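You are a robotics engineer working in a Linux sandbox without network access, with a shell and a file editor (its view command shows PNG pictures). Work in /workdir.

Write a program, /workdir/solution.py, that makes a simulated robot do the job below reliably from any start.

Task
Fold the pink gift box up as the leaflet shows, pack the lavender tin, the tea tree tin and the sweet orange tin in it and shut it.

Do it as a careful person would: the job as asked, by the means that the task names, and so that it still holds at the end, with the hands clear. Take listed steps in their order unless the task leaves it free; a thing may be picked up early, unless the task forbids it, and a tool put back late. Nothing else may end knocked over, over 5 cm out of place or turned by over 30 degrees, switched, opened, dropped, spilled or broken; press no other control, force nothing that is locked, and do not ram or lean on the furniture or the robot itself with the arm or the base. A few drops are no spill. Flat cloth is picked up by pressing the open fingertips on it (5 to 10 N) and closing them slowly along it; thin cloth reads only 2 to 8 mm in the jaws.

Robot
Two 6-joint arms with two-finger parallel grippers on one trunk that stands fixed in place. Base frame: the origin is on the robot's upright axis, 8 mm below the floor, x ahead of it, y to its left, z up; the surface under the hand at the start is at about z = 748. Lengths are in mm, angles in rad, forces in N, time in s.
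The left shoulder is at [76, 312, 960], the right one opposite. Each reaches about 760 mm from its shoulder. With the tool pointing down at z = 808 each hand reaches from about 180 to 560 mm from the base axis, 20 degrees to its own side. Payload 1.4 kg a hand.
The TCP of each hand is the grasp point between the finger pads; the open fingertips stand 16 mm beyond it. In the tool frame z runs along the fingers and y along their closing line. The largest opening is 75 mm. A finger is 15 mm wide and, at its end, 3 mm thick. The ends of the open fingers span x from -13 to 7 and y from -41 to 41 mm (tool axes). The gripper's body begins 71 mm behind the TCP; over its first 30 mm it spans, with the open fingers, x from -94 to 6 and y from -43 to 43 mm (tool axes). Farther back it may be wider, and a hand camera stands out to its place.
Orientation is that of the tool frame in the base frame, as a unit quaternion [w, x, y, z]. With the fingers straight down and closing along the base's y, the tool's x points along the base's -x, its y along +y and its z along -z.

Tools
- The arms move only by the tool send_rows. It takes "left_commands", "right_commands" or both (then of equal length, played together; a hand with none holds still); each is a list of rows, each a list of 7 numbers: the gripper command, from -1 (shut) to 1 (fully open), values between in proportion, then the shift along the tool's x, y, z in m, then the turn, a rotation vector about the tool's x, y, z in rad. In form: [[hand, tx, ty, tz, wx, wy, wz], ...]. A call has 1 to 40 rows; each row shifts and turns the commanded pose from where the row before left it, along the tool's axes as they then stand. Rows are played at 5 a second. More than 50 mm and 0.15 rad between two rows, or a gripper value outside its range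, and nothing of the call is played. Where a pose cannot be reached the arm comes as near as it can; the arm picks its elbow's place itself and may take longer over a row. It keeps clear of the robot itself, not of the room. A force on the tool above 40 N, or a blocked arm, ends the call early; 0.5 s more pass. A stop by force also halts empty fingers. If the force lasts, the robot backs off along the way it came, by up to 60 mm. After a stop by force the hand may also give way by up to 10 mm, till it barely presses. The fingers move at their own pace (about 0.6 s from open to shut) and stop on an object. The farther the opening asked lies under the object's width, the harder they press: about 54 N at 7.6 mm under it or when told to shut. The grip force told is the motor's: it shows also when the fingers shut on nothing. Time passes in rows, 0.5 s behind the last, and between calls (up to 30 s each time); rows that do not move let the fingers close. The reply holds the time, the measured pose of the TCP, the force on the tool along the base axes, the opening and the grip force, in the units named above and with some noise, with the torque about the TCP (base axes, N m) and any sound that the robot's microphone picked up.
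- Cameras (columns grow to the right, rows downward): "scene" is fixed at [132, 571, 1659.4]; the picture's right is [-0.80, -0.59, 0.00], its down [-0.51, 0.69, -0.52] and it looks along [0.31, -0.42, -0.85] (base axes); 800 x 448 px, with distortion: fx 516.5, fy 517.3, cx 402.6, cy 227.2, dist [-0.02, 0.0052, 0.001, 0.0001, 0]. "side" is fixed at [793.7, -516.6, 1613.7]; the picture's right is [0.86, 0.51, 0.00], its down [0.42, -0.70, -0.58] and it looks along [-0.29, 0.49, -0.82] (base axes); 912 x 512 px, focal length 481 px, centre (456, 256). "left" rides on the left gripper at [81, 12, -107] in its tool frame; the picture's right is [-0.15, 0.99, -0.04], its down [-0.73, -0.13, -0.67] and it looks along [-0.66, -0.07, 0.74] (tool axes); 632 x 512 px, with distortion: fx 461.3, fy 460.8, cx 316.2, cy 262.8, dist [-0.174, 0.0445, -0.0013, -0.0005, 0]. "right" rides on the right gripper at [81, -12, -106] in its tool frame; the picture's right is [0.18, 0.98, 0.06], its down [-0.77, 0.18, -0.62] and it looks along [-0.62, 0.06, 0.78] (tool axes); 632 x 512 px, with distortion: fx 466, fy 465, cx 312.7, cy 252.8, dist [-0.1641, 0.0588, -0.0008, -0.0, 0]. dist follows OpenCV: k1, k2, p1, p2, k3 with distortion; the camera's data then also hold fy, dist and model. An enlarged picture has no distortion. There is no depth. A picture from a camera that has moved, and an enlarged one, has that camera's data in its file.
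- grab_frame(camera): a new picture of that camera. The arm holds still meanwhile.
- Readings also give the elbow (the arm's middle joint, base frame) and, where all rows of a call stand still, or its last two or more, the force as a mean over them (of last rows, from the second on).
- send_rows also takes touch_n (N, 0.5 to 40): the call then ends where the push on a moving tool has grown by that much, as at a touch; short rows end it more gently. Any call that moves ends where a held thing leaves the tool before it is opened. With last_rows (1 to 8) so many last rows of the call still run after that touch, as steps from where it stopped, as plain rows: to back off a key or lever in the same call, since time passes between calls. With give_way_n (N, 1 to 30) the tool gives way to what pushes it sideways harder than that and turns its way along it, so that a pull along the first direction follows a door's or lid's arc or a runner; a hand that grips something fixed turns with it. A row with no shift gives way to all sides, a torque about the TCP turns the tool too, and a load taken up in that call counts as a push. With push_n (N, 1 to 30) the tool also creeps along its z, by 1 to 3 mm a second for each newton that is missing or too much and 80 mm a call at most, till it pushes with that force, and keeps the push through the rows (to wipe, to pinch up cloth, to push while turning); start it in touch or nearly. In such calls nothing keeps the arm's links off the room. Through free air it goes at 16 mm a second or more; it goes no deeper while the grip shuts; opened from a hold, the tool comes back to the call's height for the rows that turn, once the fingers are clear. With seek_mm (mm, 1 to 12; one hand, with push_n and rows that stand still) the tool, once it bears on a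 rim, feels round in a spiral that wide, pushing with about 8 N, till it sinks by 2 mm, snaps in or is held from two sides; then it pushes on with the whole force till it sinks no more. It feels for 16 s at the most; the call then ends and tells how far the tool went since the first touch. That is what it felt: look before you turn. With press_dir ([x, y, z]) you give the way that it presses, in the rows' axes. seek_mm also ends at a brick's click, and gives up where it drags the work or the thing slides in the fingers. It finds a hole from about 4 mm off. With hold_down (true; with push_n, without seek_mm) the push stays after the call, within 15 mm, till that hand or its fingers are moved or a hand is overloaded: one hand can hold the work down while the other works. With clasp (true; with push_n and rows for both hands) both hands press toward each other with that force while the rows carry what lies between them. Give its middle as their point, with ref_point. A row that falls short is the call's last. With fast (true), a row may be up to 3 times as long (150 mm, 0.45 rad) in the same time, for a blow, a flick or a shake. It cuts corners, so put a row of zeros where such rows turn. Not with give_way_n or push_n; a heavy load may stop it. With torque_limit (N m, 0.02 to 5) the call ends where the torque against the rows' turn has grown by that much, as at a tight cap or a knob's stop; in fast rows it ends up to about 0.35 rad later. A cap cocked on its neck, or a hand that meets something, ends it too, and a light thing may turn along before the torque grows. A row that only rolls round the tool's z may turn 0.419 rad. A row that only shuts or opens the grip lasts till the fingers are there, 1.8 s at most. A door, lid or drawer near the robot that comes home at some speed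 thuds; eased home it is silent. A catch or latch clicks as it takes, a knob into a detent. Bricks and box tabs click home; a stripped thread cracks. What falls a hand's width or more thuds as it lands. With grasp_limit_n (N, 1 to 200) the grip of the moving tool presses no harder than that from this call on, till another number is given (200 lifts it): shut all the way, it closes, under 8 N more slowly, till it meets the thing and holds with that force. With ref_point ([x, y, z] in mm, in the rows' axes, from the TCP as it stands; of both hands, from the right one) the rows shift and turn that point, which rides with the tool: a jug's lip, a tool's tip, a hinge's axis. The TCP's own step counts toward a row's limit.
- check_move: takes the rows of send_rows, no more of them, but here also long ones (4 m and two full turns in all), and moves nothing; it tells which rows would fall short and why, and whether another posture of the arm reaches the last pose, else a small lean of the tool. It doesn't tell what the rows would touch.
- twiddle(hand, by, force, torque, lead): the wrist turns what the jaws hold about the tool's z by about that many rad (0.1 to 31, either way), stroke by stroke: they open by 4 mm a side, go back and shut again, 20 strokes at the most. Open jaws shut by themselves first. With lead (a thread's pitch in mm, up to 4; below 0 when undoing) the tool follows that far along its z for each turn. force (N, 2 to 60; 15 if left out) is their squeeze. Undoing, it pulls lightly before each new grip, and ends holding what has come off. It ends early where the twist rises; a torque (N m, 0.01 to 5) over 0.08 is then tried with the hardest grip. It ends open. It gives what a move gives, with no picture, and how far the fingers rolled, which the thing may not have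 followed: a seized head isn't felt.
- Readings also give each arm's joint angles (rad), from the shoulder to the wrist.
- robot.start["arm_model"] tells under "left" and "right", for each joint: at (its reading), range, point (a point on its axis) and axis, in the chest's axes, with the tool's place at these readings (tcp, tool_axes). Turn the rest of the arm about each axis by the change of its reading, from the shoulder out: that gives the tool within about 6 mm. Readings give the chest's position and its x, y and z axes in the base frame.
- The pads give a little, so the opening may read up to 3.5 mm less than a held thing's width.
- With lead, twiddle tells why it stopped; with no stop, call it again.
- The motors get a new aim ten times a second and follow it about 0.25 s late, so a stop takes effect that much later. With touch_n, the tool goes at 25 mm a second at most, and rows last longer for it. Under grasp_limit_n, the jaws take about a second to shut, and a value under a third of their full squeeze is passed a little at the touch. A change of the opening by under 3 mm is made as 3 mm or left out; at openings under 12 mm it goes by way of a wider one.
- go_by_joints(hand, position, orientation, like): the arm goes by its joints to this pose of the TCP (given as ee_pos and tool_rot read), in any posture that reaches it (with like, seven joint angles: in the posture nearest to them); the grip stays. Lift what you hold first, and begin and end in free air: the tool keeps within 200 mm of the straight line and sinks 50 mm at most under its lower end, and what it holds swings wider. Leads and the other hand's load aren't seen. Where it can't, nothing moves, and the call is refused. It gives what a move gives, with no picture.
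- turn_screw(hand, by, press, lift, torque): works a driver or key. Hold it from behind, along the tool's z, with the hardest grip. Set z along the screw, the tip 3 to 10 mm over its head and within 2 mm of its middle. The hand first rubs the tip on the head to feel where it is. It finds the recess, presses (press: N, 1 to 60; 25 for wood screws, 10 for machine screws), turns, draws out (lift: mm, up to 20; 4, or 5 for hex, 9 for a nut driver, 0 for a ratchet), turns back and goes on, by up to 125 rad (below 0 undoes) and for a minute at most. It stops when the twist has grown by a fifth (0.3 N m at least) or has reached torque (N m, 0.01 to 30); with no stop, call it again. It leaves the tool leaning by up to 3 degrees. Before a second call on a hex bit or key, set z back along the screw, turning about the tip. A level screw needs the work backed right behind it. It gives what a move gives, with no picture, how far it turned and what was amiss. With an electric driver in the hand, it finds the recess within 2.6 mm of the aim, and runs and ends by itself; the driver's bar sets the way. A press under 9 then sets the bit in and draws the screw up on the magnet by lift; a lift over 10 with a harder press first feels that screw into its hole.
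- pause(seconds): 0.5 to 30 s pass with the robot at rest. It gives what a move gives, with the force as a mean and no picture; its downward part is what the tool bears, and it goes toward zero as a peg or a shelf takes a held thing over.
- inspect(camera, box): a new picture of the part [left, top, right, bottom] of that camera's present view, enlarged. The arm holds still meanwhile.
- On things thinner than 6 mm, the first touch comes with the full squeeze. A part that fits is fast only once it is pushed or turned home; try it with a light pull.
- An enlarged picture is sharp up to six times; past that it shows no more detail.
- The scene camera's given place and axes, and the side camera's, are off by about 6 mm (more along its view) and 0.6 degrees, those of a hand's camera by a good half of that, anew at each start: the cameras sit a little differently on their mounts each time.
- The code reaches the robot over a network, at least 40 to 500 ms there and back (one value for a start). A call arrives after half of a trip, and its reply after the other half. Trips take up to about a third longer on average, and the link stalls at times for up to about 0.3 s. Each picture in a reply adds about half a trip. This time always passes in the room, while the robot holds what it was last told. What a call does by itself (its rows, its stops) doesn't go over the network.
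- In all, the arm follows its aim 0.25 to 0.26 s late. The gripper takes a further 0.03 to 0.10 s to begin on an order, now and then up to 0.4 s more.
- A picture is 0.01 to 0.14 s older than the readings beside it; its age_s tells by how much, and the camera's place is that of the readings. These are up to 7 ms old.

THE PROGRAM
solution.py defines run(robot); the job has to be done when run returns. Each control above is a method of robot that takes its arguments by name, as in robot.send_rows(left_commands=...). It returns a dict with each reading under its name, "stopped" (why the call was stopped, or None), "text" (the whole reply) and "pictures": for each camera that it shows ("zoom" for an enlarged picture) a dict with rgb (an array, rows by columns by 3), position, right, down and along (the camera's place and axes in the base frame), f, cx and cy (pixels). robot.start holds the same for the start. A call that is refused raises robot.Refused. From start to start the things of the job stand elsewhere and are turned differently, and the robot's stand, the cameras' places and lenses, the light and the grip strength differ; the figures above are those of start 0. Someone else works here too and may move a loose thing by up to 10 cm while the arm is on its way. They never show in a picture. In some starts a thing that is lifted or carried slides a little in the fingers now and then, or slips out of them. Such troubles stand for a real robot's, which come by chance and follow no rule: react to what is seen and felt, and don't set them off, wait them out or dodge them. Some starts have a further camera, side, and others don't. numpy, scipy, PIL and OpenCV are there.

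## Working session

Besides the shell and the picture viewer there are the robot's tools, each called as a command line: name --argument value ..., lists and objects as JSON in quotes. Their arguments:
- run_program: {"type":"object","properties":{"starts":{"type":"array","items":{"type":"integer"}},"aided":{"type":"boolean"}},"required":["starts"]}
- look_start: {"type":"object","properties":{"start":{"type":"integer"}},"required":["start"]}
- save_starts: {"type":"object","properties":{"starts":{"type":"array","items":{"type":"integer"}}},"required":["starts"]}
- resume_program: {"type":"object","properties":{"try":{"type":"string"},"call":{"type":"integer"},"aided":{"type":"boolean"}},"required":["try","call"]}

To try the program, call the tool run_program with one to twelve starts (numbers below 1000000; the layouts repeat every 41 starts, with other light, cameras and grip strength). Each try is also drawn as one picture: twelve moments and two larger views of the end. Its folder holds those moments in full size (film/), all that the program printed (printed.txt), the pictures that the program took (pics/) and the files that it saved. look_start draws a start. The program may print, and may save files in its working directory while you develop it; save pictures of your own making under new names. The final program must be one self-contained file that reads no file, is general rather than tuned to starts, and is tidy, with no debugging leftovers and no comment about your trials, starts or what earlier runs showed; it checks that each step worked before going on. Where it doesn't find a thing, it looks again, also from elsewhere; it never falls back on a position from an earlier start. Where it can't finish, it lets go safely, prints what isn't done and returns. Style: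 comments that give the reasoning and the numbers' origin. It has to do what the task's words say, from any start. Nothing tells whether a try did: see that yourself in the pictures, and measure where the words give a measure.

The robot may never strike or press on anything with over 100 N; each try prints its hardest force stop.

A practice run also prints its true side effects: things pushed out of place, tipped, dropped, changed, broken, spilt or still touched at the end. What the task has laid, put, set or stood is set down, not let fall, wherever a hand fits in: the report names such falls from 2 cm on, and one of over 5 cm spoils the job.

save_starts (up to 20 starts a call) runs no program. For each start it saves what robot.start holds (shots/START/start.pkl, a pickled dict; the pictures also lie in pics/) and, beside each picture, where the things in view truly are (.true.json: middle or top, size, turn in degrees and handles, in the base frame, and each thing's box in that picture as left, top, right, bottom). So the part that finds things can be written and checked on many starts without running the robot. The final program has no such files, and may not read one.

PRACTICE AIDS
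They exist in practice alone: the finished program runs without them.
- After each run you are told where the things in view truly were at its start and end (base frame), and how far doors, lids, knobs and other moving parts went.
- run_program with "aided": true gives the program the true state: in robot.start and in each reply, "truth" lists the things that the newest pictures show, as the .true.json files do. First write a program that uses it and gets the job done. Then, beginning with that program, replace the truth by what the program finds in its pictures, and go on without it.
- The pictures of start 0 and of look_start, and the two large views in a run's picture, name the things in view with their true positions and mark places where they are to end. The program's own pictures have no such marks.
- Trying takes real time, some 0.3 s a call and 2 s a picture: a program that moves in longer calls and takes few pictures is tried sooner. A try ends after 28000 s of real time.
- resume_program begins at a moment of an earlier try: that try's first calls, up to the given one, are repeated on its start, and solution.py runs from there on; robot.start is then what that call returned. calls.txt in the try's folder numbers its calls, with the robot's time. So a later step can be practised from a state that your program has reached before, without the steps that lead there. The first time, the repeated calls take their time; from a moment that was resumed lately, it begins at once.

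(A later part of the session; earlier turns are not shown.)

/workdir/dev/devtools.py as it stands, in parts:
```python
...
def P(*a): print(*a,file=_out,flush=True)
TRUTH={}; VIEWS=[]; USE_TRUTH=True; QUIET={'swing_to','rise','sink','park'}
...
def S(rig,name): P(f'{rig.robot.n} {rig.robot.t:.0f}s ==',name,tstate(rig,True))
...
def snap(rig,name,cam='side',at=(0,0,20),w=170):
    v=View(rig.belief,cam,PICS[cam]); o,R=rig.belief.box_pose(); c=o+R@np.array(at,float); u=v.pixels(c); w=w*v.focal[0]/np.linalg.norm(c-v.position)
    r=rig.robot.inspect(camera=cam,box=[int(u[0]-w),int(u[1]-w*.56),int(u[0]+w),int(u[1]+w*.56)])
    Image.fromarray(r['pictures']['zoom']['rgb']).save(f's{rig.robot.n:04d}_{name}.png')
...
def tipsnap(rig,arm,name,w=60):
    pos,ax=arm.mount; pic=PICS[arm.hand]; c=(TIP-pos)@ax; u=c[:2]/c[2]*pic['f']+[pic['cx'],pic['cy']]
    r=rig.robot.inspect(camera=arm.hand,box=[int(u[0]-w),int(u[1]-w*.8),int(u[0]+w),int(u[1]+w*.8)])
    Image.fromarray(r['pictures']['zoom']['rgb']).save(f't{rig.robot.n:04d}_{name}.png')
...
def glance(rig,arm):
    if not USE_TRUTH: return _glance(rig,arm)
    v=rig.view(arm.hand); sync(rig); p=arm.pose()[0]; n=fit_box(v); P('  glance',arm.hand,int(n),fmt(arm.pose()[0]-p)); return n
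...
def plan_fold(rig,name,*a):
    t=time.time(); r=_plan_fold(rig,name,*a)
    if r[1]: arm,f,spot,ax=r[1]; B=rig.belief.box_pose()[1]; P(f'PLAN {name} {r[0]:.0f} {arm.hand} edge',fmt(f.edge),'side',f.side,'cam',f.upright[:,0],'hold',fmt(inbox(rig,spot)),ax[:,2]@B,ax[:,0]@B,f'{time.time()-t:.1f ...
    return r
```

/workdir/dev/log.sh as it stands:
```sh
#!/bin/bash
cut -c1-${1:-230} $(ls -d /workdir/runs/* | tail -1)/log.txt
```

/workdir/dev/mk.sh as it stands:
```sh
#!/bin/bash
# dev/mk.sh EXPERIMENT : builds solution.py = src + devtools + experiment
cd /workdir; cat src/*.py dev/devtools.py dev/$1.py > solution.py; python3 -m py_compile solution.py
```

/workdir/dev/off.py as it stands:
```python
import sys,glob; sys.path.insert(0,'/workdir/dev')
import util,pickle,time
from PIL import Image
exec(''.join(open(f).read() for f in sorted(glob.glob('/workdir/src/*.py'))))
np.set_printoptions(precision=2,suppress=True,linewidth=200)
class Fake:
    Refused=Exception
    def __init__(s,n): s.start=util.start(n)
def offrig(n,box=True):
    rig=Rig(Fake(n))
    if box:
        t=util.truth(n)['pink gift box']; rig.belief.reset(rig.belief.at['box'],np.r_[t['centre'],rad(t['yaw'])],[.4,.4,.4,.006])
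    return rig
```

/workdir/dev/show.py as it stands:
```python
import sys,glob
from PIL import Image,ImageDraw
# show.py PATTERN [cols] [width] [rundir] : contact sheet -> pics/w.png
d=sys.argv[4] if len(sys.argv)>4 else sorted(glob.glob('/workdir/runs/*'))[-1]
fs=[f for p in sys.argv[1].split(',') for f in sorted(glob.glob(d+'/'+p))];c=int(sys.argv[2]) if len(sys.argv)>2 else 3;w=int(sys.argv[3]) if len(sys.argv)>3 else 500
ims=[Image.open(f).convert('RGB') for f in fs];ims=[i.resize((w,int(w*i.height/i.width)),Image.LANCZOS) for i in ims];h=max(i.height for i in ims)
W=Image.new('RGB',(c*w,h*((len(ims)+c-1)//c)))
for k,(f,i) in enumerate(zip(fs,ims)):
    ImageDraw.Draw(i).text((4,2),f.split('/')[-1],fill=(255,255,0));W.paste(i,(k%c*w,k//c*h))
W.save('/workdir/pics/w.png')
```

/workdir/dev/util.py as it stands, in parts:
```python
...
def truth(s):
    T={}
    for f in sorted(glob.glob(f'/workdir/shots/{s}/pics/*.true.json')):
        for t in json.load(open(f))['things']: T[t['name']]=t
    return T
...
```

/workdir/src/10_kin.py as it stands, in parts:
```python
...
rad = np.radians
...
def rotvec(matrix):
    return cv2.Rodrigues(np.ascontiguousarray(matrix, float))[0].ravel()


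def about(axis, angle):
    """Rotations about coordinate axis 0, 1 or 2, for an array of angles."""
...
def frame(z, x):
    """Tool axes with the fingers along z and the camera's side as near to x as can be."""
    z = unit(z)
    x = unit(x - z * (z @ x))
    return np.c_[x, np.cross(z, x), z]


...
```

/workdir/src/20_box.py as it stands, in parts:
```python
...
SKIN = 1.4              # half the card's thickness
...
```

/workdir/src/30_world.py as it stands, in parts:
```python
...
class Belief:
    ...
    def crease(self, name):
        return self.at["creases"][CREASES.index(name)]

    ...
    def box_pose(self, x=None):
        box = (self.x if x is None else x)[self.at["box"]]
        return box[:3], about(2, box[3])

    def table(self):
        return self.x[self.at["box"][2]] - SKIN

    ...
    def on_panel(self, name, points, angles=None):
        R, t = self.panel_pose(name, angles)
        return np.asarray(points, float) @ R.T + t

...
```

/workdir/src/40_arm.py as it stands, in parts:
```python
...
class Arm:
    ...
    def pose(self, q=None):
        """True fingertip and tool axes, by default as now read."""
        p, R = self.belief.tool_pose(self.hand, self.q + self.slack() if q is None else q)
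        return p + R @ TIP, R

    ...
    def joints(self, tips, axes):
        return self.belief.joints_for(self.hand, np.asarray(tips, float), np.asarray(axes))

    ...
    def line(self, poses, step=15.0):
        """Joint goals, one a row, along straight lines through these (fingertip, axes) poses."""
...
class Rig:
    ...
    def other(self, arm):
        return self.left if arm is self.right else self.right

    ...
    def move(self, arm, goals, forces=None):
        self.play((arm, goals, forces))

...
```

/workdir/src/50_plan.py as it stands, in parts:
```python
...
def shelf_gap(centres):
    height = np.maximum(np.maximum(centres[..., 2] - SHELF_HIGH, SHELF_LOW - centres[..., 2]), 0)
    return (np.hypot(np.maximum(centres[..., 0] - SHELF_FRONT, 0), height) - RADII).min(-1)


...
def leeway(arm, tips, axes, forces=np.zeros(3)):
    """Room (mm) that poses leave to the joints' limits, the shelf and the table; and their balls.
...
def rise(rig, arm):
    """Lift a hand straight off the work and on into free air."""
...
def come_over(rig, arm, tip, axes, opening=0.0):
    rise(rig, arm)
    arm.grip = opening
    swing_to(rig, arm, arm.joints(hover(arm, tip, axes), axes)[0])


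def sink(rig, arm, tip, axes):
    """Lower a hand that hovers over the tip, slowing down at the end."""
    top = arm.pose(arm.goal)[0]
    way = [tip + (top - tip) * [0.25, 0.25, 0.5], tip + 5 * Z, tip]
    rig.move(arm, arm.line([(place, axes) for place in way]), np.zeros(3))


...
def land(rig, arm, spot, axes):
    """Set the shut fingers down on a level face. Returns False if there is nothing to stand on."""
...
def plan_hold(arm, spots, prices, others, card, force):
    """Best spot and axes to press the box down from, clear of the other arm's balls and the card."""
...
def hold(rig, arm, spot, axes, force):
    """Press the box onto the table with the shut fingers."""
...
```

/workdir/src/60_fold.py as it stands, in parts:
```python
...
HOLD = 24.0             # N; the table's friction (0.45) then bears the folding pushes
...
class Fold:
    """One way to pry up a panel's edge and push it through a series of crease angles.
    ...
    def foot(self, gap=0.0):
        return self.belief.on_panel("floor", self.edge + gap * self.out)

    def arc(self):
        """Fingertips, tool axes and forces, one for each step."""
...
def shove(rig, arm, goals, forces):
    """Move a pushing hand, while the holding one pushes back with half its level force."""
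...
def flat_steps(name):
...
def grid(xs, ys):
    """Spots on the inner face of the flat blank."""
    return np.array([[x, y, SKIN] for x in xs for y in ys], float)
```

View /workdir/runs/034_start3/film.png

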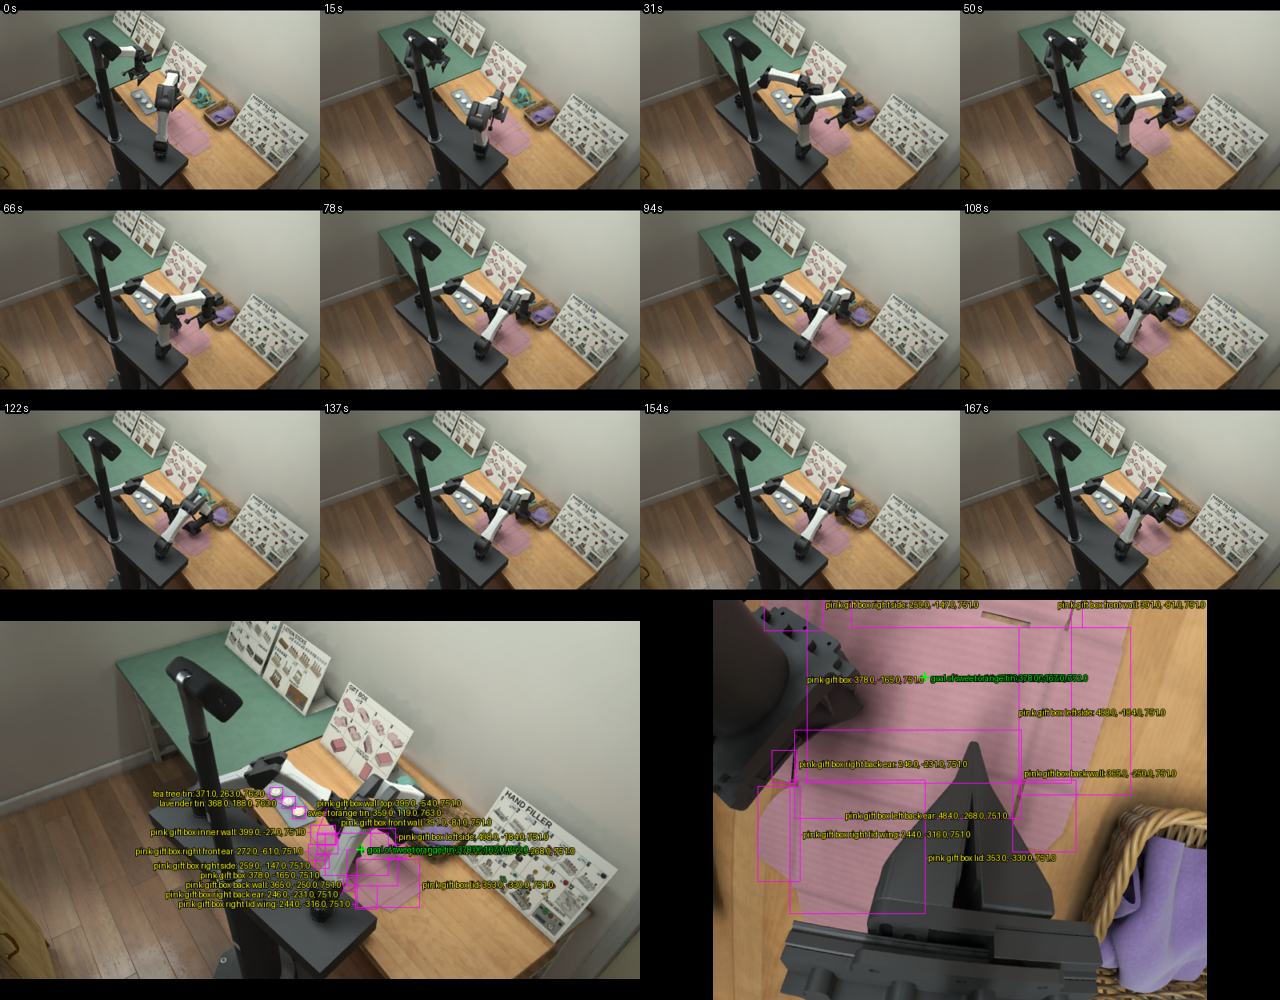

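```bash
cd /workdir && cat dev/util.py dev/tops.py; python3 - <<'E'
import sys; sys.path.insert(0,'dev')
import util
for n in (3,0,1):
    t=util.truth(n)
    print(n,[k for k in t if not k.startswith('pink')])
E
ls runs/034_start3/pics runs/034_start3/film
```

```text
import json,glob,pickle,numpy as np,cv2
from PIL import Image
def load_pic(path):
    d=json.load(open(path.replace('.png','.json')))
    d['rgb']=np.array(Image.open(path).convert('RGB'))
    return d
def project(p,X):
    X=np.asarray(X,float)
    R=np.array([p['right'],p['down'],p['along']],float)
    c=(X-np.array(p['position']))@R.T
    x=c[...,0]/c[...,2]; y=c[...,1]/c[...,2]
    if 'dist' in p:
        k1,k2,p1,p2,k3=p['dist']; r2=x*x+y*y; g=1+k1*r2+k2*r2*r2+k3*r2**3
        x,y=x*g+2*p1*x*y+p2*(r2+2*x*x), y*g+p1*(r2+2*y*y)+2*p2*x*y
    return np.stack([p['f']*x+p['cx'],p.get('fy',p['f'])*y+p['cy']],-1)
def truth(s):
    T={}
    for f in sorted(glob.glob(f'/workdir/shots/{s}/pics/*.true.json')):
        for t in json.load(open(f))['things']: T[t['name']]=t
    return T
def start(s): return pickle.load(open(f'/workdir/shots/{s}/start.pkl','rb'))
def Rz(a): return np.array([[np.cos(a),-np.sin(a),0],[np.sin(a),np.cos(a),0],[0,0,1]])
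def rectify(p,c,yaw,xr,yr,sc):
    xs=np.arange(xr[0],xr[1],1/sc); ys=np.arange(yr[1],yr[0],-1/sc)
    G=np.stack(list(np.meshgrid(xs,ys))+[np.zeros((len(ys),len(xs)))],-1)
    uv=project(p,G@Rz(yaw).T+c).astype(np.float32)-0.5
    return cv2.remap(p['rgb'],uv[...,0],uv[...,1],cv2.INTER_CUBIC)
import sys; sys.path.insert(0,'/workdir/dev')
from util import *
ims=[]
for s in range(20):
    st=start(s); T=truth(s); b=T['pink gift box']
    cam='side' if 'side' in st['pictures'] else 'scene'
    im=rectify(st['pictures'][cam],np.array([0,0,b['centre'][2]]),-np.pi/2,(-500,700),(50,900),0.33).copy()
    for x in (200,400,600): cv2.line(im,(0,int((900-x)*.33)),(400,int((900-x)*.33)),(255,255,0),1)
    for y in (300,-300): cv2.circle(im,(int((500-y)*.33),int(840*.33)),int(490*.33),(0,255,255),1)
    cv2.putText(im,f'{s} {cam}',(3,14),0,.5,(255,255,255),2); ims.append(im)
Image.fromarray(np.vstack([np.hstack(ims[i:i+4]) for i in range(0,20,4)])).save('pics/w.png')
3 ['lavender tin', 'tea tree tin', 'sweet orange tin', 'tin tray']
0 ['lavender tin', 'tea tree tin', 'sweet orange tin']
1 ['lavender tin', 'tea tree tin', 'sweet orange tin', 'tin tray']
runs/034_start3/film:
00_0s.png
01_15s.png
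02_31s.png
03_50s.png
04_66s.png
05_78s.png
06_94s.png
07_108s.png
08_122s.png
09_137s.png
10_154s.png
11_167s.png

runs/034_start3/pics:
042_left.json
042_left.png
054_right.json
054_right.png
081_right.json
081_right.png
107_right.json
107_right.png
131_right.json
131_right.png
154_right.json
154_right.png
```

```bash
cd /workdir && python3 - <<'E'
from PIL import Image
a=Image.open('runs/034_start3/film/07_108s.png'); b=Image.open('runs/034_start3/film/00_0s.png'); print(a.size)
w,h=a.size
box=(int(w*.4),int(h*.3),int(w*.85),int(h*.85))
W=Image.new('RGB',(1400,480+512))
W.paste(a.crop(box).resize((700,480),Image.LANCZOS),(0,0)); W.paste(b.crop(box).resize((700,480),Image.LANCZOS),(700,0))
W.paste(Image.open('runs/034_start3/pics/081_right.png'),(0,480)); W.paste(Image.open('runs/033_start3/pics/000_side.png').crop((100,0,860,512)),(640,480))
W.save('pics/w.png')
E
```

```text
(640, 400)
```

View /workdir/pics/w.png

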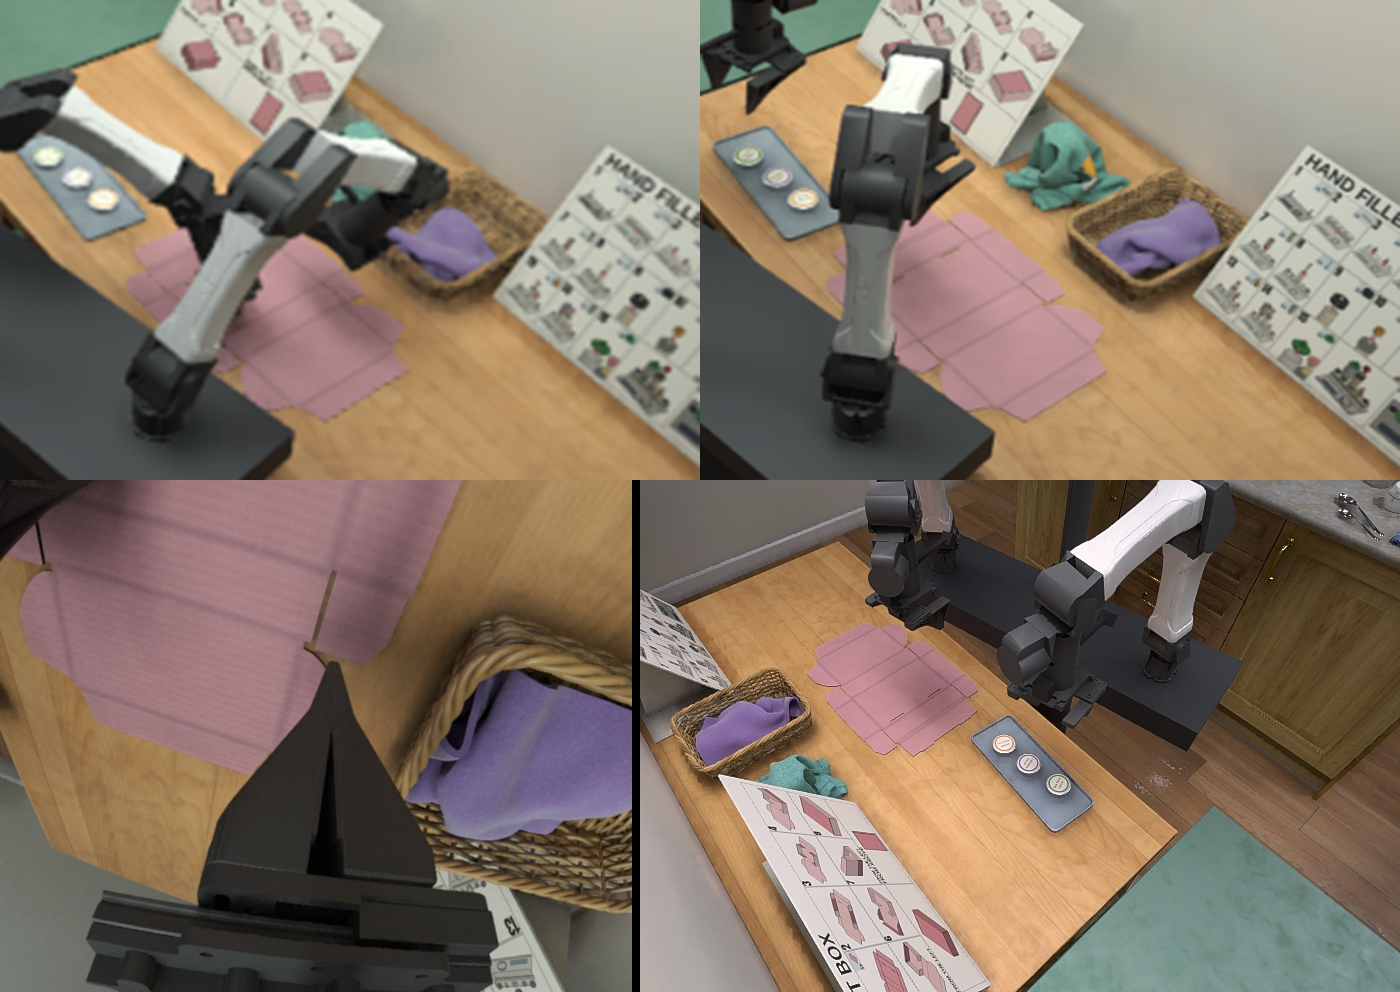

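```bash
cd /workdir
cat > dev/e11.py <<'E'
RESUME='/workdir/runs/033_start3/cp_cal.pkl'
def experiment(rig):
    name='side+'
    score,(arm,fold,spot,axes)=plan_fold(rig,name,flat_steps(name),(-35,0,35),grid((-70,-45,-20,0,20,45,70),(-50,-20,10,40)))
    holder=rig.other(arm); hold(rig,holder,spot,axes,HOLD)
    inward = -rig.belief.box_pose()[1] @ fold.out
    for push in (7,):
        come_over(rig, arm, *fold.pose(fold.foot(9), rad(-3), rad(5))); glance(rig, arm)
        tip, axes = fold.pose(fold.foot(9), rad(-3), rad(5))
        sink(rig, arm, tip + 12 * Z, axes); rig.move(arm,[arm.goal])
        land(rig, arm, np.r_[tip[:2], rig.belief.table()], axes)
        fold.miss = (arm.pose()[0] - fold.pose(fold.foot(9), rad(-3), rad(5))[0]) * Z
        tip, axes = fold.pose(fold.foot(), rad(-3), rad(5))
        shove(rig, arm, arm.line([(tip, axes)], 2.5), -1.5 * Z + 2 * inward)
        shove(rig, arm, [arm.goal] * 3, -2 * Z + np.outer([0.6, 0.8, 1], push * inward))
        fold.miss += arm.pose()[0] - tip
        tipsnap(rig,arm,'a',45)
        for rock,twist in ((0,5),(6,5),(12,6),(18,6),(25,7),(25,3),(25,0)):
            shove(rig, arm, arm.line([fold.pose(fold.foot() + 0.9 * Z, rad(rock), rad(twist))],9), -1.5 * Z + push * inward)
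            P('   ',rock,twist,np.degrees(rotvec(arm.pose()[1]@arm.pose(arm.goal)[1].T))@rig.belief.box_pose()[1],TRUTH[name]['now'])
            if rock>10: tipsnap(rig,arm,f'r{rock}_{twist}',45)
        tips, axes, forces = fold.arc(); count=9
        level = np.maximum(push * np.linspace(1, 0.4, count) - forces[:9] @ inward, 0); forces[:9]+=np.outer(level,inward)
        goals=arm.joints(tips,axes)[0]
        for i in range(0,len(goals),2): shove(rig, arm, goals[i:i+2], forces[i:i+2])
        snap(rig,'flat')
        back = slice(-2, -18, -1)
        shove(rig, arm, goals[back], forces[back] * np.clip(np.linspace(0.6, -0.25, 16), 0, 1)[:, None])
        rise(rig,arm); S(rig,'done')
E
dev/mk.sh e11
```

```text
(no output)
```

resume_program --try "033_start3" --call 31 --aided true

```text
start 3: the program ran to its end; ended at 90 s after 55 calls; force stops 0; side effects: gift box is still touched; picture: runs/035_start3/film.png
truly, at the start (base frame, mm): pink gift box middle [377.0, -166.0, 751.0], turned 171.0 degrees; lavender tin middle [368.0, 188.0, 763.0], turned 4.0 degrees; pink gift box inside top [376.0, -168.0, 752.0], turned 171.0 degrees; tea tree tin middle [371.0, 263.0, 763.0], turned -170.0 degrees; sweet orange tin middle [359.0, 119.0, 763.0], turned 153.0 degrees; tin tray middle [370.0, 193.0, 755.0], turned -16.0 degrees; pink gift box right side middle [258.0, -147.0, 751.0], turned to 0.0 degrees (shut 90.0, open 0.0); pink gift box right front ear middle [272.0, -61.0, 751.0], turned to -0.0 degrees (shut 90.0, open 0.0); pink gift box front wall middle [390.0, -81.0, 751.0], turned to -0.0 degrees (shut 90.0, open 0.0); pink gift box wall top middle [395.0, -54.0, 751.0], turned to -0.0 degrees (shut 90.0, open 0.0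); pink gift box inner wall middle [399.0, -28.0, 751.0], turned to -0.0 degrees (shut 90.0, open 0.0); pink gift box right back ear middle [244.0, -231.0, 751.0], turned to 0.0 degrees (shut 90.0, open 0.0); pink gift box back wall middle [363.0, -251.0, 751.0], turned to -0.0 degrees (shut 90.0, open 0.0); pink gift box left side middle [496.0, -185.0, 751.0], turned to 0.0 degrees (shut 90.0, open 0.0); pink gift box left front ear middle [510.0, -99.0, 751.0], turned to -0.0 degrees (shut 90.0, open 0.0); pink gift box right lid wing middle [241.0, -315.0, 751.0], turned to 0.0 degrees (shut 90.0, open 0.0)
truly, at the end (base frame, mm): pink gift box middle [377.0, -166.0, 751.0], turned 171.0 degrees; lavender tin middle [368.0, 188.0, 763.0], turned 4.0 degrees; pink gift box inside top [377.0, -168.0, 753.0], turned 171.0 degrees; tea tree tin middle [371.0, 263.0, 763.0], turned -170.0 degrees; sweet orange tin middle [359.0, 119.0, 763.0], turned 153.0 degrees; pink gift box right side middle [258.0, -147.0, 751.0], turned to -0.0 degrees (shut 90.0, open 0.0); pink gift box left front ear middle [510.0, -99.0, 751.0], turned to 0.0 degrees (shut 90.0, open 0.0); pink gift box right front ear middle [272.0, -61.0, 751.0], turned to 0.0 degrees (shut 90.0, open 0.0); pink gift box front wall middle [391.0, -82.0, 751.0], turned to 0.0 degrees (shut 90.0, open 0.0); pink gift box left side middle [496.0, -186.0, 751.0], turned to 0.0 degrees (shut 90.0, open 0.0); pink gift box wall top middle [395.0, -55.0, 751.0], turned to -0.0 degrees (shut 90.0, open 0.0); pink gift box inner wall middle [400.0, -28.0, 751.0], turned to -0.0 degrees (shut 90.0, open 0.0); pink gift box right back ear middle [244.0, -231.0, 751.0], turned to 0.0 degrees (shut 90.0, open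 0.0); pink gift box left back ear middle [482.0, -270.0, 751.0], turned to -0.0 degrees (shut 90.0, open 0.0); pink gift box back wall middle [363.0, -251.0, 751.0], turned to 0.0 degrees (shut 90.0, open 0.0); pink gift box right lid wing middle [242.0, -315.0, 751.0], turned to 0.0 degrees (shut 90.0, open 0.0)
truly, parts that move: pink gift box right side turns from 90 (shut) to 0 (open) degrees: 0 at the start, 0 to 4.5 on the way, -0 at the end; pink gift box right front ear turns from 90 (shut) to 0 (open) degrees: -0 at the start, -0 to -0 on the way, 0 at the end; pink gift box front wall turns from 90 (shut) to 0 (open) degrees: -0 at the start, -0 to -0 on the way, 0 at the end; pink gift box wall top turns from 90 (shut) to 0 (open) degrees: -0 at the start, -0 to -0 on the way, -0 at the end; pink gift box inner wall turns from 90 (shut) to 0 (open) degrees: -0 at the start, -0 to -0 on the way, -0 at the end; pink gift box right back ear turns from 90 (shut) to 0 (open) degrees: 0 at the start, 0 to 0 on the way, 0 at the end; pink gift box back wall turns from 90 (shut) to 0 (open) degrees: -0 at the start, -0 to -0 on the way, 0 at the end; pink gift box left side turns from 90 (shut) to 0 (open) degrees: 0 at the start, 0 to 0 on the way, 0 at the end
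```

```bash
cd /workdir && dev/log.sh; python3 dev/show.py 't0*.png,s0*.png' 4 350
```

```text
PLAN side+ -148 right edge 145,-35,-1.4 side [ 0. -1.  0.] cam [0. 1. 0.] hold -70,-50,1.4 [ 0.   0.8 -0.6] [1.  0.1 0.2] 0.8s
33 swing_to l -74,-51,116 err -3.9,-0.8,2.6 F 0.0,0.0,0.0 box=[377, -166, 751],171,t0
  glance left 135 -0.2,-1.7,0.2
38 land l -72,-50,4.3 err -2.3,-0.0,-0.7 F 0.0,0.0,-2.5 
40 land l -73,-50,3.6 err -2.7,0.1,-1.4 F 0.0,0.0,-5.0 
42 hold l -73,-48,4.4 err -0.3,1.7,0.6 F 0.0,0.0,-24 
  glance right 96 0.7,0.2,0.3
49 experiment r 157,-25,7.7 err 0.6,2.6,-2.1 F 0.0,0.0,0.0 
51 land r 157,-27,-1.6 err 0.5,1.2,-1.0 F 0.0,0.0,-2.5 
53 land r 156,-26,-1.6 err -0.1,1.5,-1.0 F 0.0,0.0,-5.0 
55 experiment r 156,-26,-1.6 err 8.6,1.8,-0.2 F -2.0,0.0,-1.5 
57 experiment r 148,-27,-1.8 err 0.5,0.5,-0.4 F -7.0,0.0,-2.0 
60 experiment r 147,-27,-1.9 err -0.5,0.4,-1.3 F -7.0,0.0,-1.5 
    0 5 [-0.2  0.1 -0.2] 0.0
62 experiment r 147,-27,-1.2 err -0.6,0.4,-1.3 F -7.0,0.0,-1.5 s+=2
    6 5 [ 0.1  0.  -0.1] 1.7
64 experiment r 147,-27,-0.6 err -0.5,0.7,-1.5 F -7.0,0.0,-1.5 s+=3
    12 6 [ 0.1 -0.4 -0.3] 3.2
67 experiment r 147,-27,0.1 err -0.4,0.6,-1.5 F -7.0,0.0,-1.5 s+=4
    18 6 [ 0.1 -0.1 -0.5] 4.5
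70 experiment r 147,-27,2.2 err -1.0,1.0,-0.2 F -7.0,0.0,-1.5 s+=0
    25 7 [0.2 0.  0.2] -0.0
73 experiment r 148,-29,1.8 err 0.0,-0.9,-0.6 F -7.0,0.0,-1.5 
    25 3 [0.2 0.1 0.5] -0.0
76 experiment r 148,-28,1.8 err -0.2,-0.5,-0.6 F -7.0,0.0,-1.5 
    25 0 [0.4 0.3 0.8] -0.0
79 experiment r 125,-32,15 err -23,-3.9,8.8 F -6.5,0.0,2.2 
81 experiment r 122,-33,19 err -24,-5.4,7.7 F -5.7,0.0,1.9 
83 experiment r 122,-34,21 err -23,-5.9,4.6 F -5.0,0.0,1.7 
85 experiment r 122,-34,21 err -21,-5.9,0.1 F -4.5,0.0,1.6 
86 experiment r 122,-34,21 err -21,-5.9,0.1 F -4.5,0.0,1.6 
", line 1194, in run
    try: experiment(rig)
         ~~~~~~~~~~^^^^^
  File "solution.py", line 1249, in experiment
    for i in range(0,len(goals),2): shove(rig, arm, goals[i:i+2], forces[i:i+2])
                                    ~~~~~^^^^^^^^^^^^^^^^^^^^^^^^^^^^^^^^^^^^^^^
  File "solution.py", line 1047, in shove
    rig.play((arm, goals, forces), (holder, [holder.goal] * len(goals), back))
    ~~~~~~~~^^^^^^^^^^^^^^^^^^^^^^^^^^^^^^^^^^^^^^^^^^^^^^^^^^^^^^^^^^^^^^^^^^
  File "solution.py", line 1154, in play
    try: _play(rig,*moves)
         ~~~~~^^^^^^^^^^^^
  File "solution.py", line 692, in play
    raise Failed(verdict)
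<run_path>.Failed: right hand would fall short: row 1, 2 (row 1: the arm would meet the other arm; short by 4.0 mm and 0.0 rad; no clear posture reaches the last pose from here; it does with the tool turned by [-0.035, -0.227, 0.1

86 90s == end box=[377, -166, 751],171,t0
```

View /workdir/pics/w.png

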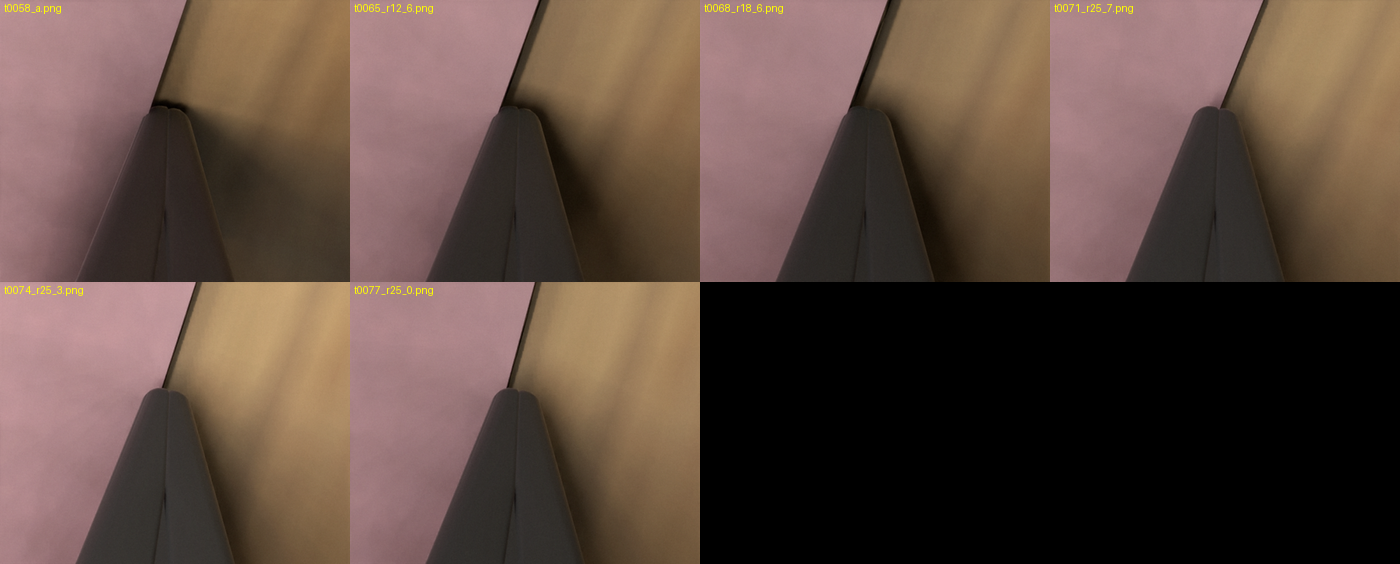

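```bash
cd /workdir
cat > dev/p1.py <<'E'
from off import *
import off
off.ROCK=rad(16)
rig=offrig(3); b=rig.belief
for name in('side+','side-'):
  steps=flat_steps(name)
  for arm in rig.arms.values():
    for along in(-35,0,35):
      for side in(1,-1):
        for roll in(1,-1):
            f=Fold(b,name,steps,along,side,roll); tips,axes,forces=(p[::-4] for p in f.arc())
            for gap,rock in((10,0.),(0,off.ROCK)):
                tip,tool=f.pose(f.foot(gap),rock); tips,axes,forces=np.r_[tips,[tip]],np.r_[axes,[tool]],np.r_[forces,[-6*Z]]
            room,c=leeway(arm,tips,axes,forces); q,r=arm.joints(tips,axes)
            if room.min()>-15:
                spots=grid((-45,-20,0,20,45),(-85,-50,-20,10,40,85)); h=plan_hold(rig.other(arm),b.on_panel('floor',spots),0.1*np.abs((spots-f.edge)@f.axis),c[::2],np.zeros((0,3)),HOLD)
                print(name,arm.hand,f.edge[:2],'side',f.side[1],'cam',f.upright[1,0],'room %.0f'%room.min(),'joint %.2f'%r.min(),'shelf %.0f'%shelf_gap(c).min(),'hold %.0f'%h[0],(h[1]-b.box_pose()[0])@b.box_pose()[1],h[2][:,2])
E
cd dev && python3 p1.py
```

```text
side+ right [145.  35.] side 1.0 cam 1.0 room -13 joint 0.28 shelf -7 hold 14 [-45.   10.    1.4] [ 0.   -0.71 -0.7 ]
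side+ right [145.   0.] side -1.0 cam 1.0 room -10 joint 0.57 shelf -4 hold 7 [-45.  -85.    1.4] [-0.15 -0.3  -0.94]
side+ right [145.   0.] side 1.0 cam 1.0 room -7 joint 0.39 shelf -1 hold 15 [-45.  -20.    1.4] [ 0.   -0.71 -0.7 ]
side+ right [145. -35.] side -1.0 cam 1.0 room -4 joint 0.68 shelf 2 hold 6 [-45.  -85.    1.4] [-0.17 -0.79 -0.59]
side+ right [145. -35.] side 1.0 cam 1.0 room -2 joint 0.51 shelf 4 hold 15 [-45.  -50.    1.4] [ 0.   -0.71 -0.7 ]
side- right [-145.  -35.] side 1.0 cam -1.0 room 24 joint 0.13 shelf 196 hold 19 [ 45.  -50.    1.4] [-0.06 -0.48 -0.88]
side- right [-145.    0.] side 1.0 cam -1.0 room 40 joint 0.20 shelf 209 hold 19 [ 45.  -20.    1.4] [-0.06 -0.48 -0.88]
side- right [-145.   35.] side 1.0 cam 1.0 room 34 joint 0.17 shelf 187 hold 14 [45.  40.   1.4] [ 0.   -0.71 -0.7 ]
side- right [-145.   35.] side 1.0 cam -1.0 room 42 joint 0.26 shelf 210 hold 18 [45.  40.   1.4] [-0.06 -0.48 -0.88]
side- right [-145.   35.] side -1.0 cam -1.0 room 1 joint 0.08 shelf 212 hold 18 [45.  40.   1.4] [ 0.17 -0.36 -0.92]
```

```bash
cd /workdir
cat > dev/e12.py <<'E'
RESUME='/workdir/runs/033_start3/cp_cal.pkl'
def experiment(rig):
    name='side+'; b=rig.belief; arm=rig.right; holder=rig.left; o,B=b.box_pose()
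    axes=frame([0,-.71,-.7],[1,0,0])
    spots=b.on_panel('floor',grid((-40,),(-40,)))
    def pose(x,z,lean,rock=0,twist=0,y=-20):
        o,B=b.box_pose()
        R=B@about(2,rad(twist))@about(0,rad(-rock))@about(1,rad(lean))@frame(-Z,Y)
        loc=np.array([37.9,0,0])@frame(-Z,Y)
        return o+B@[x,y,z-SKIN]-R@loc+miss,R
    miss=np.zeros(3)
    ps=[pose(150,0,6),pose(100,20,6)]; c=leeway(arm,np.array([p[0] for p in ps]),np.array([p[1] for p in ps]))
    P(c[0]); sc,spot,axes=plan_hold(holder,spots,np.zeros(1),c[1],np.zeros((0,3)),HOLD); P(sc)
    hold(rig,holder,spot,axes,HOLD); inward=-B@X
    come_over(rig,arm,*pose(152,0,6),75); glance(rig,arm)
    sink(rig,arm,*pose(152,14,6))
    for push,lean,twist in((7,6,0),(4,6,0),(7,6,5),(7,6,-5),(7,14,0),(2.5,6,0)):
        miss=np.zeros(3); P('TRIAL',push,lean,twist)
        rig.move(arm,arm.line([pose(152,14,lean,0,twist)]),np.zeros(3))
        g=arm.line([pose(152,0,lean,0,twist)],4); rig.move(arm,np.r_[g,g[-1:],g[-1:]],np.r_[np.zeros((len(g),3)),[-3*Z,-6*Z]])
        miss=(arm.pose()[0]-pose(152,0,lean,0,twist)[0])*Z
        shove(rig,arm,arm.line([pose(145,0,lean,0,twist)],3),-1.5*Z+min(push,4)*inward)
        shove(rig,arm,[arm.goal]*2,-1.5*Z+push*inward)
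        miss=miss+arm.pose()[0]-pose(145,0,lean,0,twist)[0]
        for a in(4,8,12,14,14,14):
            shove(rig,arm,arm.line([pose(96.5+48.5*np.cos(rad(a)),48.5*np.sin(rad(a)),lean,0,twist)],3),push*inward+0.19*a*Z)
            if TRUTH[name]['now']<1 and a>8: break
        shove(rig,arm,arm.line([pose(148,14,lean,0,twist)]*2),np.zeros(3))
E
dev/mk.sh e12
```

```text
(no output)
```

resume_program --try "033_start3" --call 31 --aided true

```text
start 3: the program ran to its end; ended at 131 s after 126 calls; force stops 0; side effects: gift box is still touched; picture: runs/036_start3/film.png
truly, at the start (base frame, mm): pink gift box middle [377.0, -166.0, 751.0], turned 171.0 degrees; lavender tin middle [368.0, 188.0, 763.0], turned 4.0 degrees; pink gift box inside top [376.0, -168.0, 752.0], turned 171.0 degrees; tea tree tin middle [371.0, 263.0, 763.0], turned -170.0 degrees; sweet orange tin middle [359.0, 119.0, 763.0], turned 153.0 degrees; tin tray middle [370.0, 193.0, 755.0], turned -16.0 degrees; pink gift box right side middle [258.0, -147.0, 751.0], turned to 0.0 degrees (shut 90.0, open 0.0); pink gift box right front ear middle [272.0, -61.0, 751.0], turned to -0.0 degrees (shut 90.0, open 0.0); pink gift box front wall middle [390.0, -81.0, 751.0], turned to -0.0 degrees (shut 90.0, open 0.0); pink gift box wall top middle [395.0, -54.0, 751.0], turned to -0.0 degrees (shut 90.0, open 0.0); pink gift box inner wall middle [399.0, -28.0, 751.0], turned to -0.0 degrees (shut 90.0, open 0.0); pink gift box right back ear middle [244.0, -231.0, 751.0], turned to 0.0 degrees (shut 90.0, open 0.0); pink gift box back wall middle [363.0, -251.0, 751.0], turned to -0.0 degrees (shut 90.0, open 0.0); pink gift box left side middle [496.0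, -185.0, 751.0], turned to 0.0 degrees (shut 90.0, open 0.0); pink gift box left front ear middle [510.0, -99.0, 751.0], turned to -0.0 degrees (shut 90.0, open 0.0); pink gift box right lid wing middle [241.0, -315.0, 751.0], turned to 0.0 degrees (shut 90.0, open 0.0)
truly, at the end (base frame, mm): pink gift box middle [377.0, -166.0, 751.0], turned 171.0 degrees; lavender tin middle [368.0, 188.0, 763.0], turned 4.0 degrees; pink gift box inside top [377.0, -168.0, 752.0], turned 171.0 degrees; tea tree tin middle [371.0, 263.0, 763.0], turned -170.0 degrees; sweet orange tin middle [359.0, 119.0, 763.0], turned 153.0 degrees; pink gift box right side middle [258.0, -147.0, 751.0], turned to 0.9 degrees (shut 90.0, open 0.0); pink gift box front wall middle [391.0, -82.0, 751.0], turned to 0.0 degrees (shut 90.0, open 0.0); pink gift box wall top middle [395.0, -54.0, 751.0], turned to -0.0 degrees (shut 90.0, open 0.0); pink gift box right front ear middle [272.0, -61.0, 751.0], turned to 0.0 degrees (shut 90.0, open 0.0); pink gift box left front ear middle [510.0, -99.0, 751.0], turned to 0.0 degrees (shut 90.0, open 0.0); pink gift box inner wall middle [399.0, -28.0, 751.0], turned to -0.0 degrees (shut 90.0, open 0.0); pink gift box left side middle [496.0, -186.0, 751.0], turned to 0.0 degrees (shut 90.0, open 0.0); pink gift box right back ear middle [245.0, -231.0, 751.0], turned to 0.0 degrees (shut 90.0, open 0.0); pink gift box back wall middle [363.0, -251.0, 751.0], turned to 0.0 degrees (shut 90.0, open 0.0); pink gift box left back ear middle [482.0, -270.0, 751.0], turned to 0.0 degrees (shut 90.0, open 0.0); pink gift box right lid wing middle [242.0, -315.0, 751.0], turned to -0.0 degrees (shut 90.0, open 0.0)
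truly, parts that move: pink gift box right side turns from 90 (shut) to 0 (open) degrees: 0 at the start, 0 to 13.8 on the way, 0.9 at the end; pink gift box right front ear turns from 90 (shut) to 0 (open) degrees: -0 at the start, -0 to -0 on the way, 0 at the end; pink gift box front wall turns from 90 (shut) to 0 (open) degrees: -0 at the start, -0 to -0 on the way, 0 at the end; pink gift box wall top turns from 90 (shut) to 0 (open) degrees: -0 at the start, -0 to -0 on the way, -0 at the end; pink gift box inner wall turns from 90 (shut) to 0 (open) degrees: -0 at the start, -0 to -0 on the way, -0 at the end; pink gift box right back ear turns from 90 (shut) to 0 (open) degrees: 0 at the start, 0 to 0 on the way, 0 at the end; pink gift box back wall turns from 90 (shut) to 0 (open) degrees: -0 at the start, -0 to -0 on the way, 0 at the end; pink gift box left side turns from 90 (shut) to 0 (open) degrees: 0 at the start, 0 to 0 on the way, 0 at the end
```

```bash
cd /workdir && dev/log.sh | sed 's/experiment//'
```

```text
[49.  95.1]
12.5902557651018
33 swing_to l -43,-41,115 err -2.6,-1.0,1.2 F 0.0,0.0,0.0 box=[377, -166, 751],171,t0
  glance left 135 -0.2,-1.6,0.6
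38 land l -39,-41,4.8 err 1.2,-1.5,-0.7 F 0.0,0.0,-2.5 
40 land l -39,-41,4.4 err 0.8,-1.3,-1.1 F 0.0,0.0,-5.0 
42 hold l -39,-41,4.2 err 0.1,0.2,-0.3 F 0.0,0.0,-24 
  glance right 85 0.3,0.4,0.4
TRIAL 7 6 0
49  r 114,-18,14 err 0.0,1.5,-2.1 F 0.0,0.0,0.0 open 74.9 
51  r 115,-19,2.0 err 1.1,1.2,-0.5 F 0.0,0.0,-6.0 open 74.5 
53  r 108,-18,2.1 err 0.9,2.3,0.1 F -4.0,0.0,-1.5 open 74.9 
55  r 108,-17,2.0 err 1.2,2.9,-0.0 F -7.0,0.0,-1.5 open 74.9 
57  r 109,-17,4.3 err 0.4,0.3,-1.1 F -7.0,0.0,0.8 open 74.9 s+=2
59  r 108,-17,7.5 err 0.3,-0.2,-1.3 F -7.0,0.0,1.5 open 74.9 s+=6
61  r 108,-17,12 err 0.5,0.1,-0.4 F -7.0,0.0,2.3 open 74.9 s+=11
63  r 107,-17,14 err 0.3,0.2,0.2 F -7.0,0.0,2.7 open 74.9 s+=14
65  r 107,-17,14 err 0.3,0.2,0.2 F -7.0,0.0,2.7 open 74.9 
67  r 107,-17,14 err 0.3,0.2,0.2 F -7.0,0.0,2.7 open 74.9 
69  r 110,-15,16 err -1.1,1.8,0.2 F 0.0,0.0,0.0 open 74.9 s+=0
TRIAL 4 6 0
71  r 112,-18,17 err -2.3,1.8,0.3 F 0.0,0.0,0.0 open 74.9 
73  r 114,-17,2.2 err -0.7,2.7,-0.3 F 0.0,0.0,-6.0 open 74.5 
75  r 108,-18,1.9 err 0.5,2.5,-0.3 F -4.0,0.0,-1.5 open 74.9 
77  r 108,-18,2.0 err 0.5,2.5,-0.3 F -4.0,0.0,-1.5 open 74.9 
79  r 108,-17,5.9 err 0.2,0.2,0.5 F -4.0,0.0,0.8 open 74.9 s+=4
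81  r 108,-17,8.2 err 0.4,0.3,-0.5 F -4.0,0.0,1.5 open 74.9 s+=7
83  r 86,-24,19 err -21,-6.3,7.2 F -4.0,0.0,2.3 open 74.9 s+=0
85  r 109,-15,17 err -1.9,2.4,1.3 F 0.0,0.0,0.0 open 74.9 
TRIAL 7 6 5
87  r 114,-22,17 err -0.1,1.8,0.5 F 0.0,0.0,0.0 open 74.9 
89  r 115,-22,1.8 err 0.8,1.0,-0.8 F 0.0,0.0,-6.0 open 74.5 
91  r 109,-22,1.8 err 1.2,1.7,0.0 F -4.0,0.0,-1.5 open 74.9 
93  r 109,-21,1.6 err 1.4,2.6,-0.2 F -7.0,0.0,-1.5 open 74.9 
95  r 109,-21,4.7 err 0.6,0.2,-0.3 F -7.0,0.0,0.8 open 74.9 s+=3
97  r 109,-21,7.3 err 0.8,0.1,-1.0 F -7.0,0.0,1.5 open 74.9 s+=6
99  r 108,-21,11 err 0.7,0.1,-0.7 F -7.0,0.0,2.3 open 74.9 s+=11
101  r 99,-22,15 err -8.0,-1.7,1.7 F -7.0,0.0,2.7 open 74.9 s+=0
103  r 111,-20,16 err -0.5,0.6,0.5 F 0.0,0.0,0.0 open 74.9 
TRIAL 7 6 -5
105  r 116,-17,15 err 1.6,-0.1,-2.0 F 0.0,0.0,0.0 open 74.9 
107  r 117,-16,1.9 err 2.2,0.9,-0.6 F 0.0,0.0,-6.0 open 74.5 
109  r 108,-16,1.9 err 0.9,0.4,-0.1 F -4.0,0.0,-1.5 open 74.9 
111  r 109,-16,1.9 err 1.5,1.0,-0.0 F -7.0,0.0,-1.5 open 74.9 
113  r 109,-15,4.5 err -0.2,0.2,-0.8 F -7.0,0.0,0.8 open 74.9 s+=3
115  r 109,-15,7.0 err 0.1,0.3,-1.7 F -7.0,0.0,1.5 open 74.9 s+=6
117  r 108,-16,11 err 0.3,-0.2,-0.6 F -7.0,0.0,2.3 open 74.9 s+=11
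119  r 108,-16,13 err 0.0,0.1,-0.2 F -7.0,0.0,2.7 open 74.9 s+=14
121  r 108,-16,14 err 0.1,0.1,0.1 F -7.0,0.0,2.7 open 74.9 
123  r 108,-16,14 err 0.1,0.1,0.1 F -7.0,0.0,2.7 open 74.9 
125  r 111,-14,16 err -1.0,1.3,0.5 F 0.0,0.0,0.0 open 74.9 s+=0
TRIAL 7 14 0
127  r 114,-19,21 err -0.7,0.9,-0.6 F 0.0,0.0,0.0 open 74.9 
129  r 116,-18,7.4 err 0.7,1.9,-0.4 F 0.0,0.0,-6.0 open 74.5 
131  r 109,-19,7.6 err 0.7,1.1,0.2 F -4.0,0.0,-1.5 open 74.9 
133  r 109,-18,7.5 err 1.2,1.6,0.1 F -7.0,0.0,-1.5 open 74.9 
135  r 110,-18,12 err 0.3,0.1,0.6 F -7.0,0.0,0.8 open 74.9 s+=4
137  r 109,-18,15 err 0.3,0.4,0.4 F -7.0,0.0,1.5 open 74.9 s+=8
139  r 76,-33,34 err -32,-14,16 F -7.0,0.0,2.3 open 74.9 s+=0
141  r 108,-20,22 err -4.1,-1.3,0.8 F 0.0,0.0,0.0 open 74.9 
TRIAL 2.5 6 0
143  r 116,-20,14 err 1.6,-0.4,-2.5 F 0.0,0.0,0.0 open 74.9 
145  r 117,-20,1.7 err 2.5,0.2,-0.9 F 0.0,0.0,-6.0 open 74.5 
147  r 112,-19,1.3 err 4.7,1.0,-0.4 F -2.5,0.0,-1.5 open 74.9 
149  r 112,-19,1.3 err 4.6,0.9,-0.4 F -2.5,0.0,-1.5 open 74.9 
151  r 106,-20,7.0 err -6.2,-1.3,2.4 F -2.5,0.0,0.8 open 74.9 s+=1
153  r 100,-22,11 err -12,-3.2,3.0 F -2.5,0.0,1.5 open 74.9 
155  r 97,-26,16 err -14,-7.2,4.2 F -2.5,0.0,2.3 open 74.9 
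157  r 115,-16,14 err -0.1,2.8,-1.0 F 0.0,0.0,0.0 open 74.9 
157 131s == end box=[377, -166, 751],171,t0 s+=1
```

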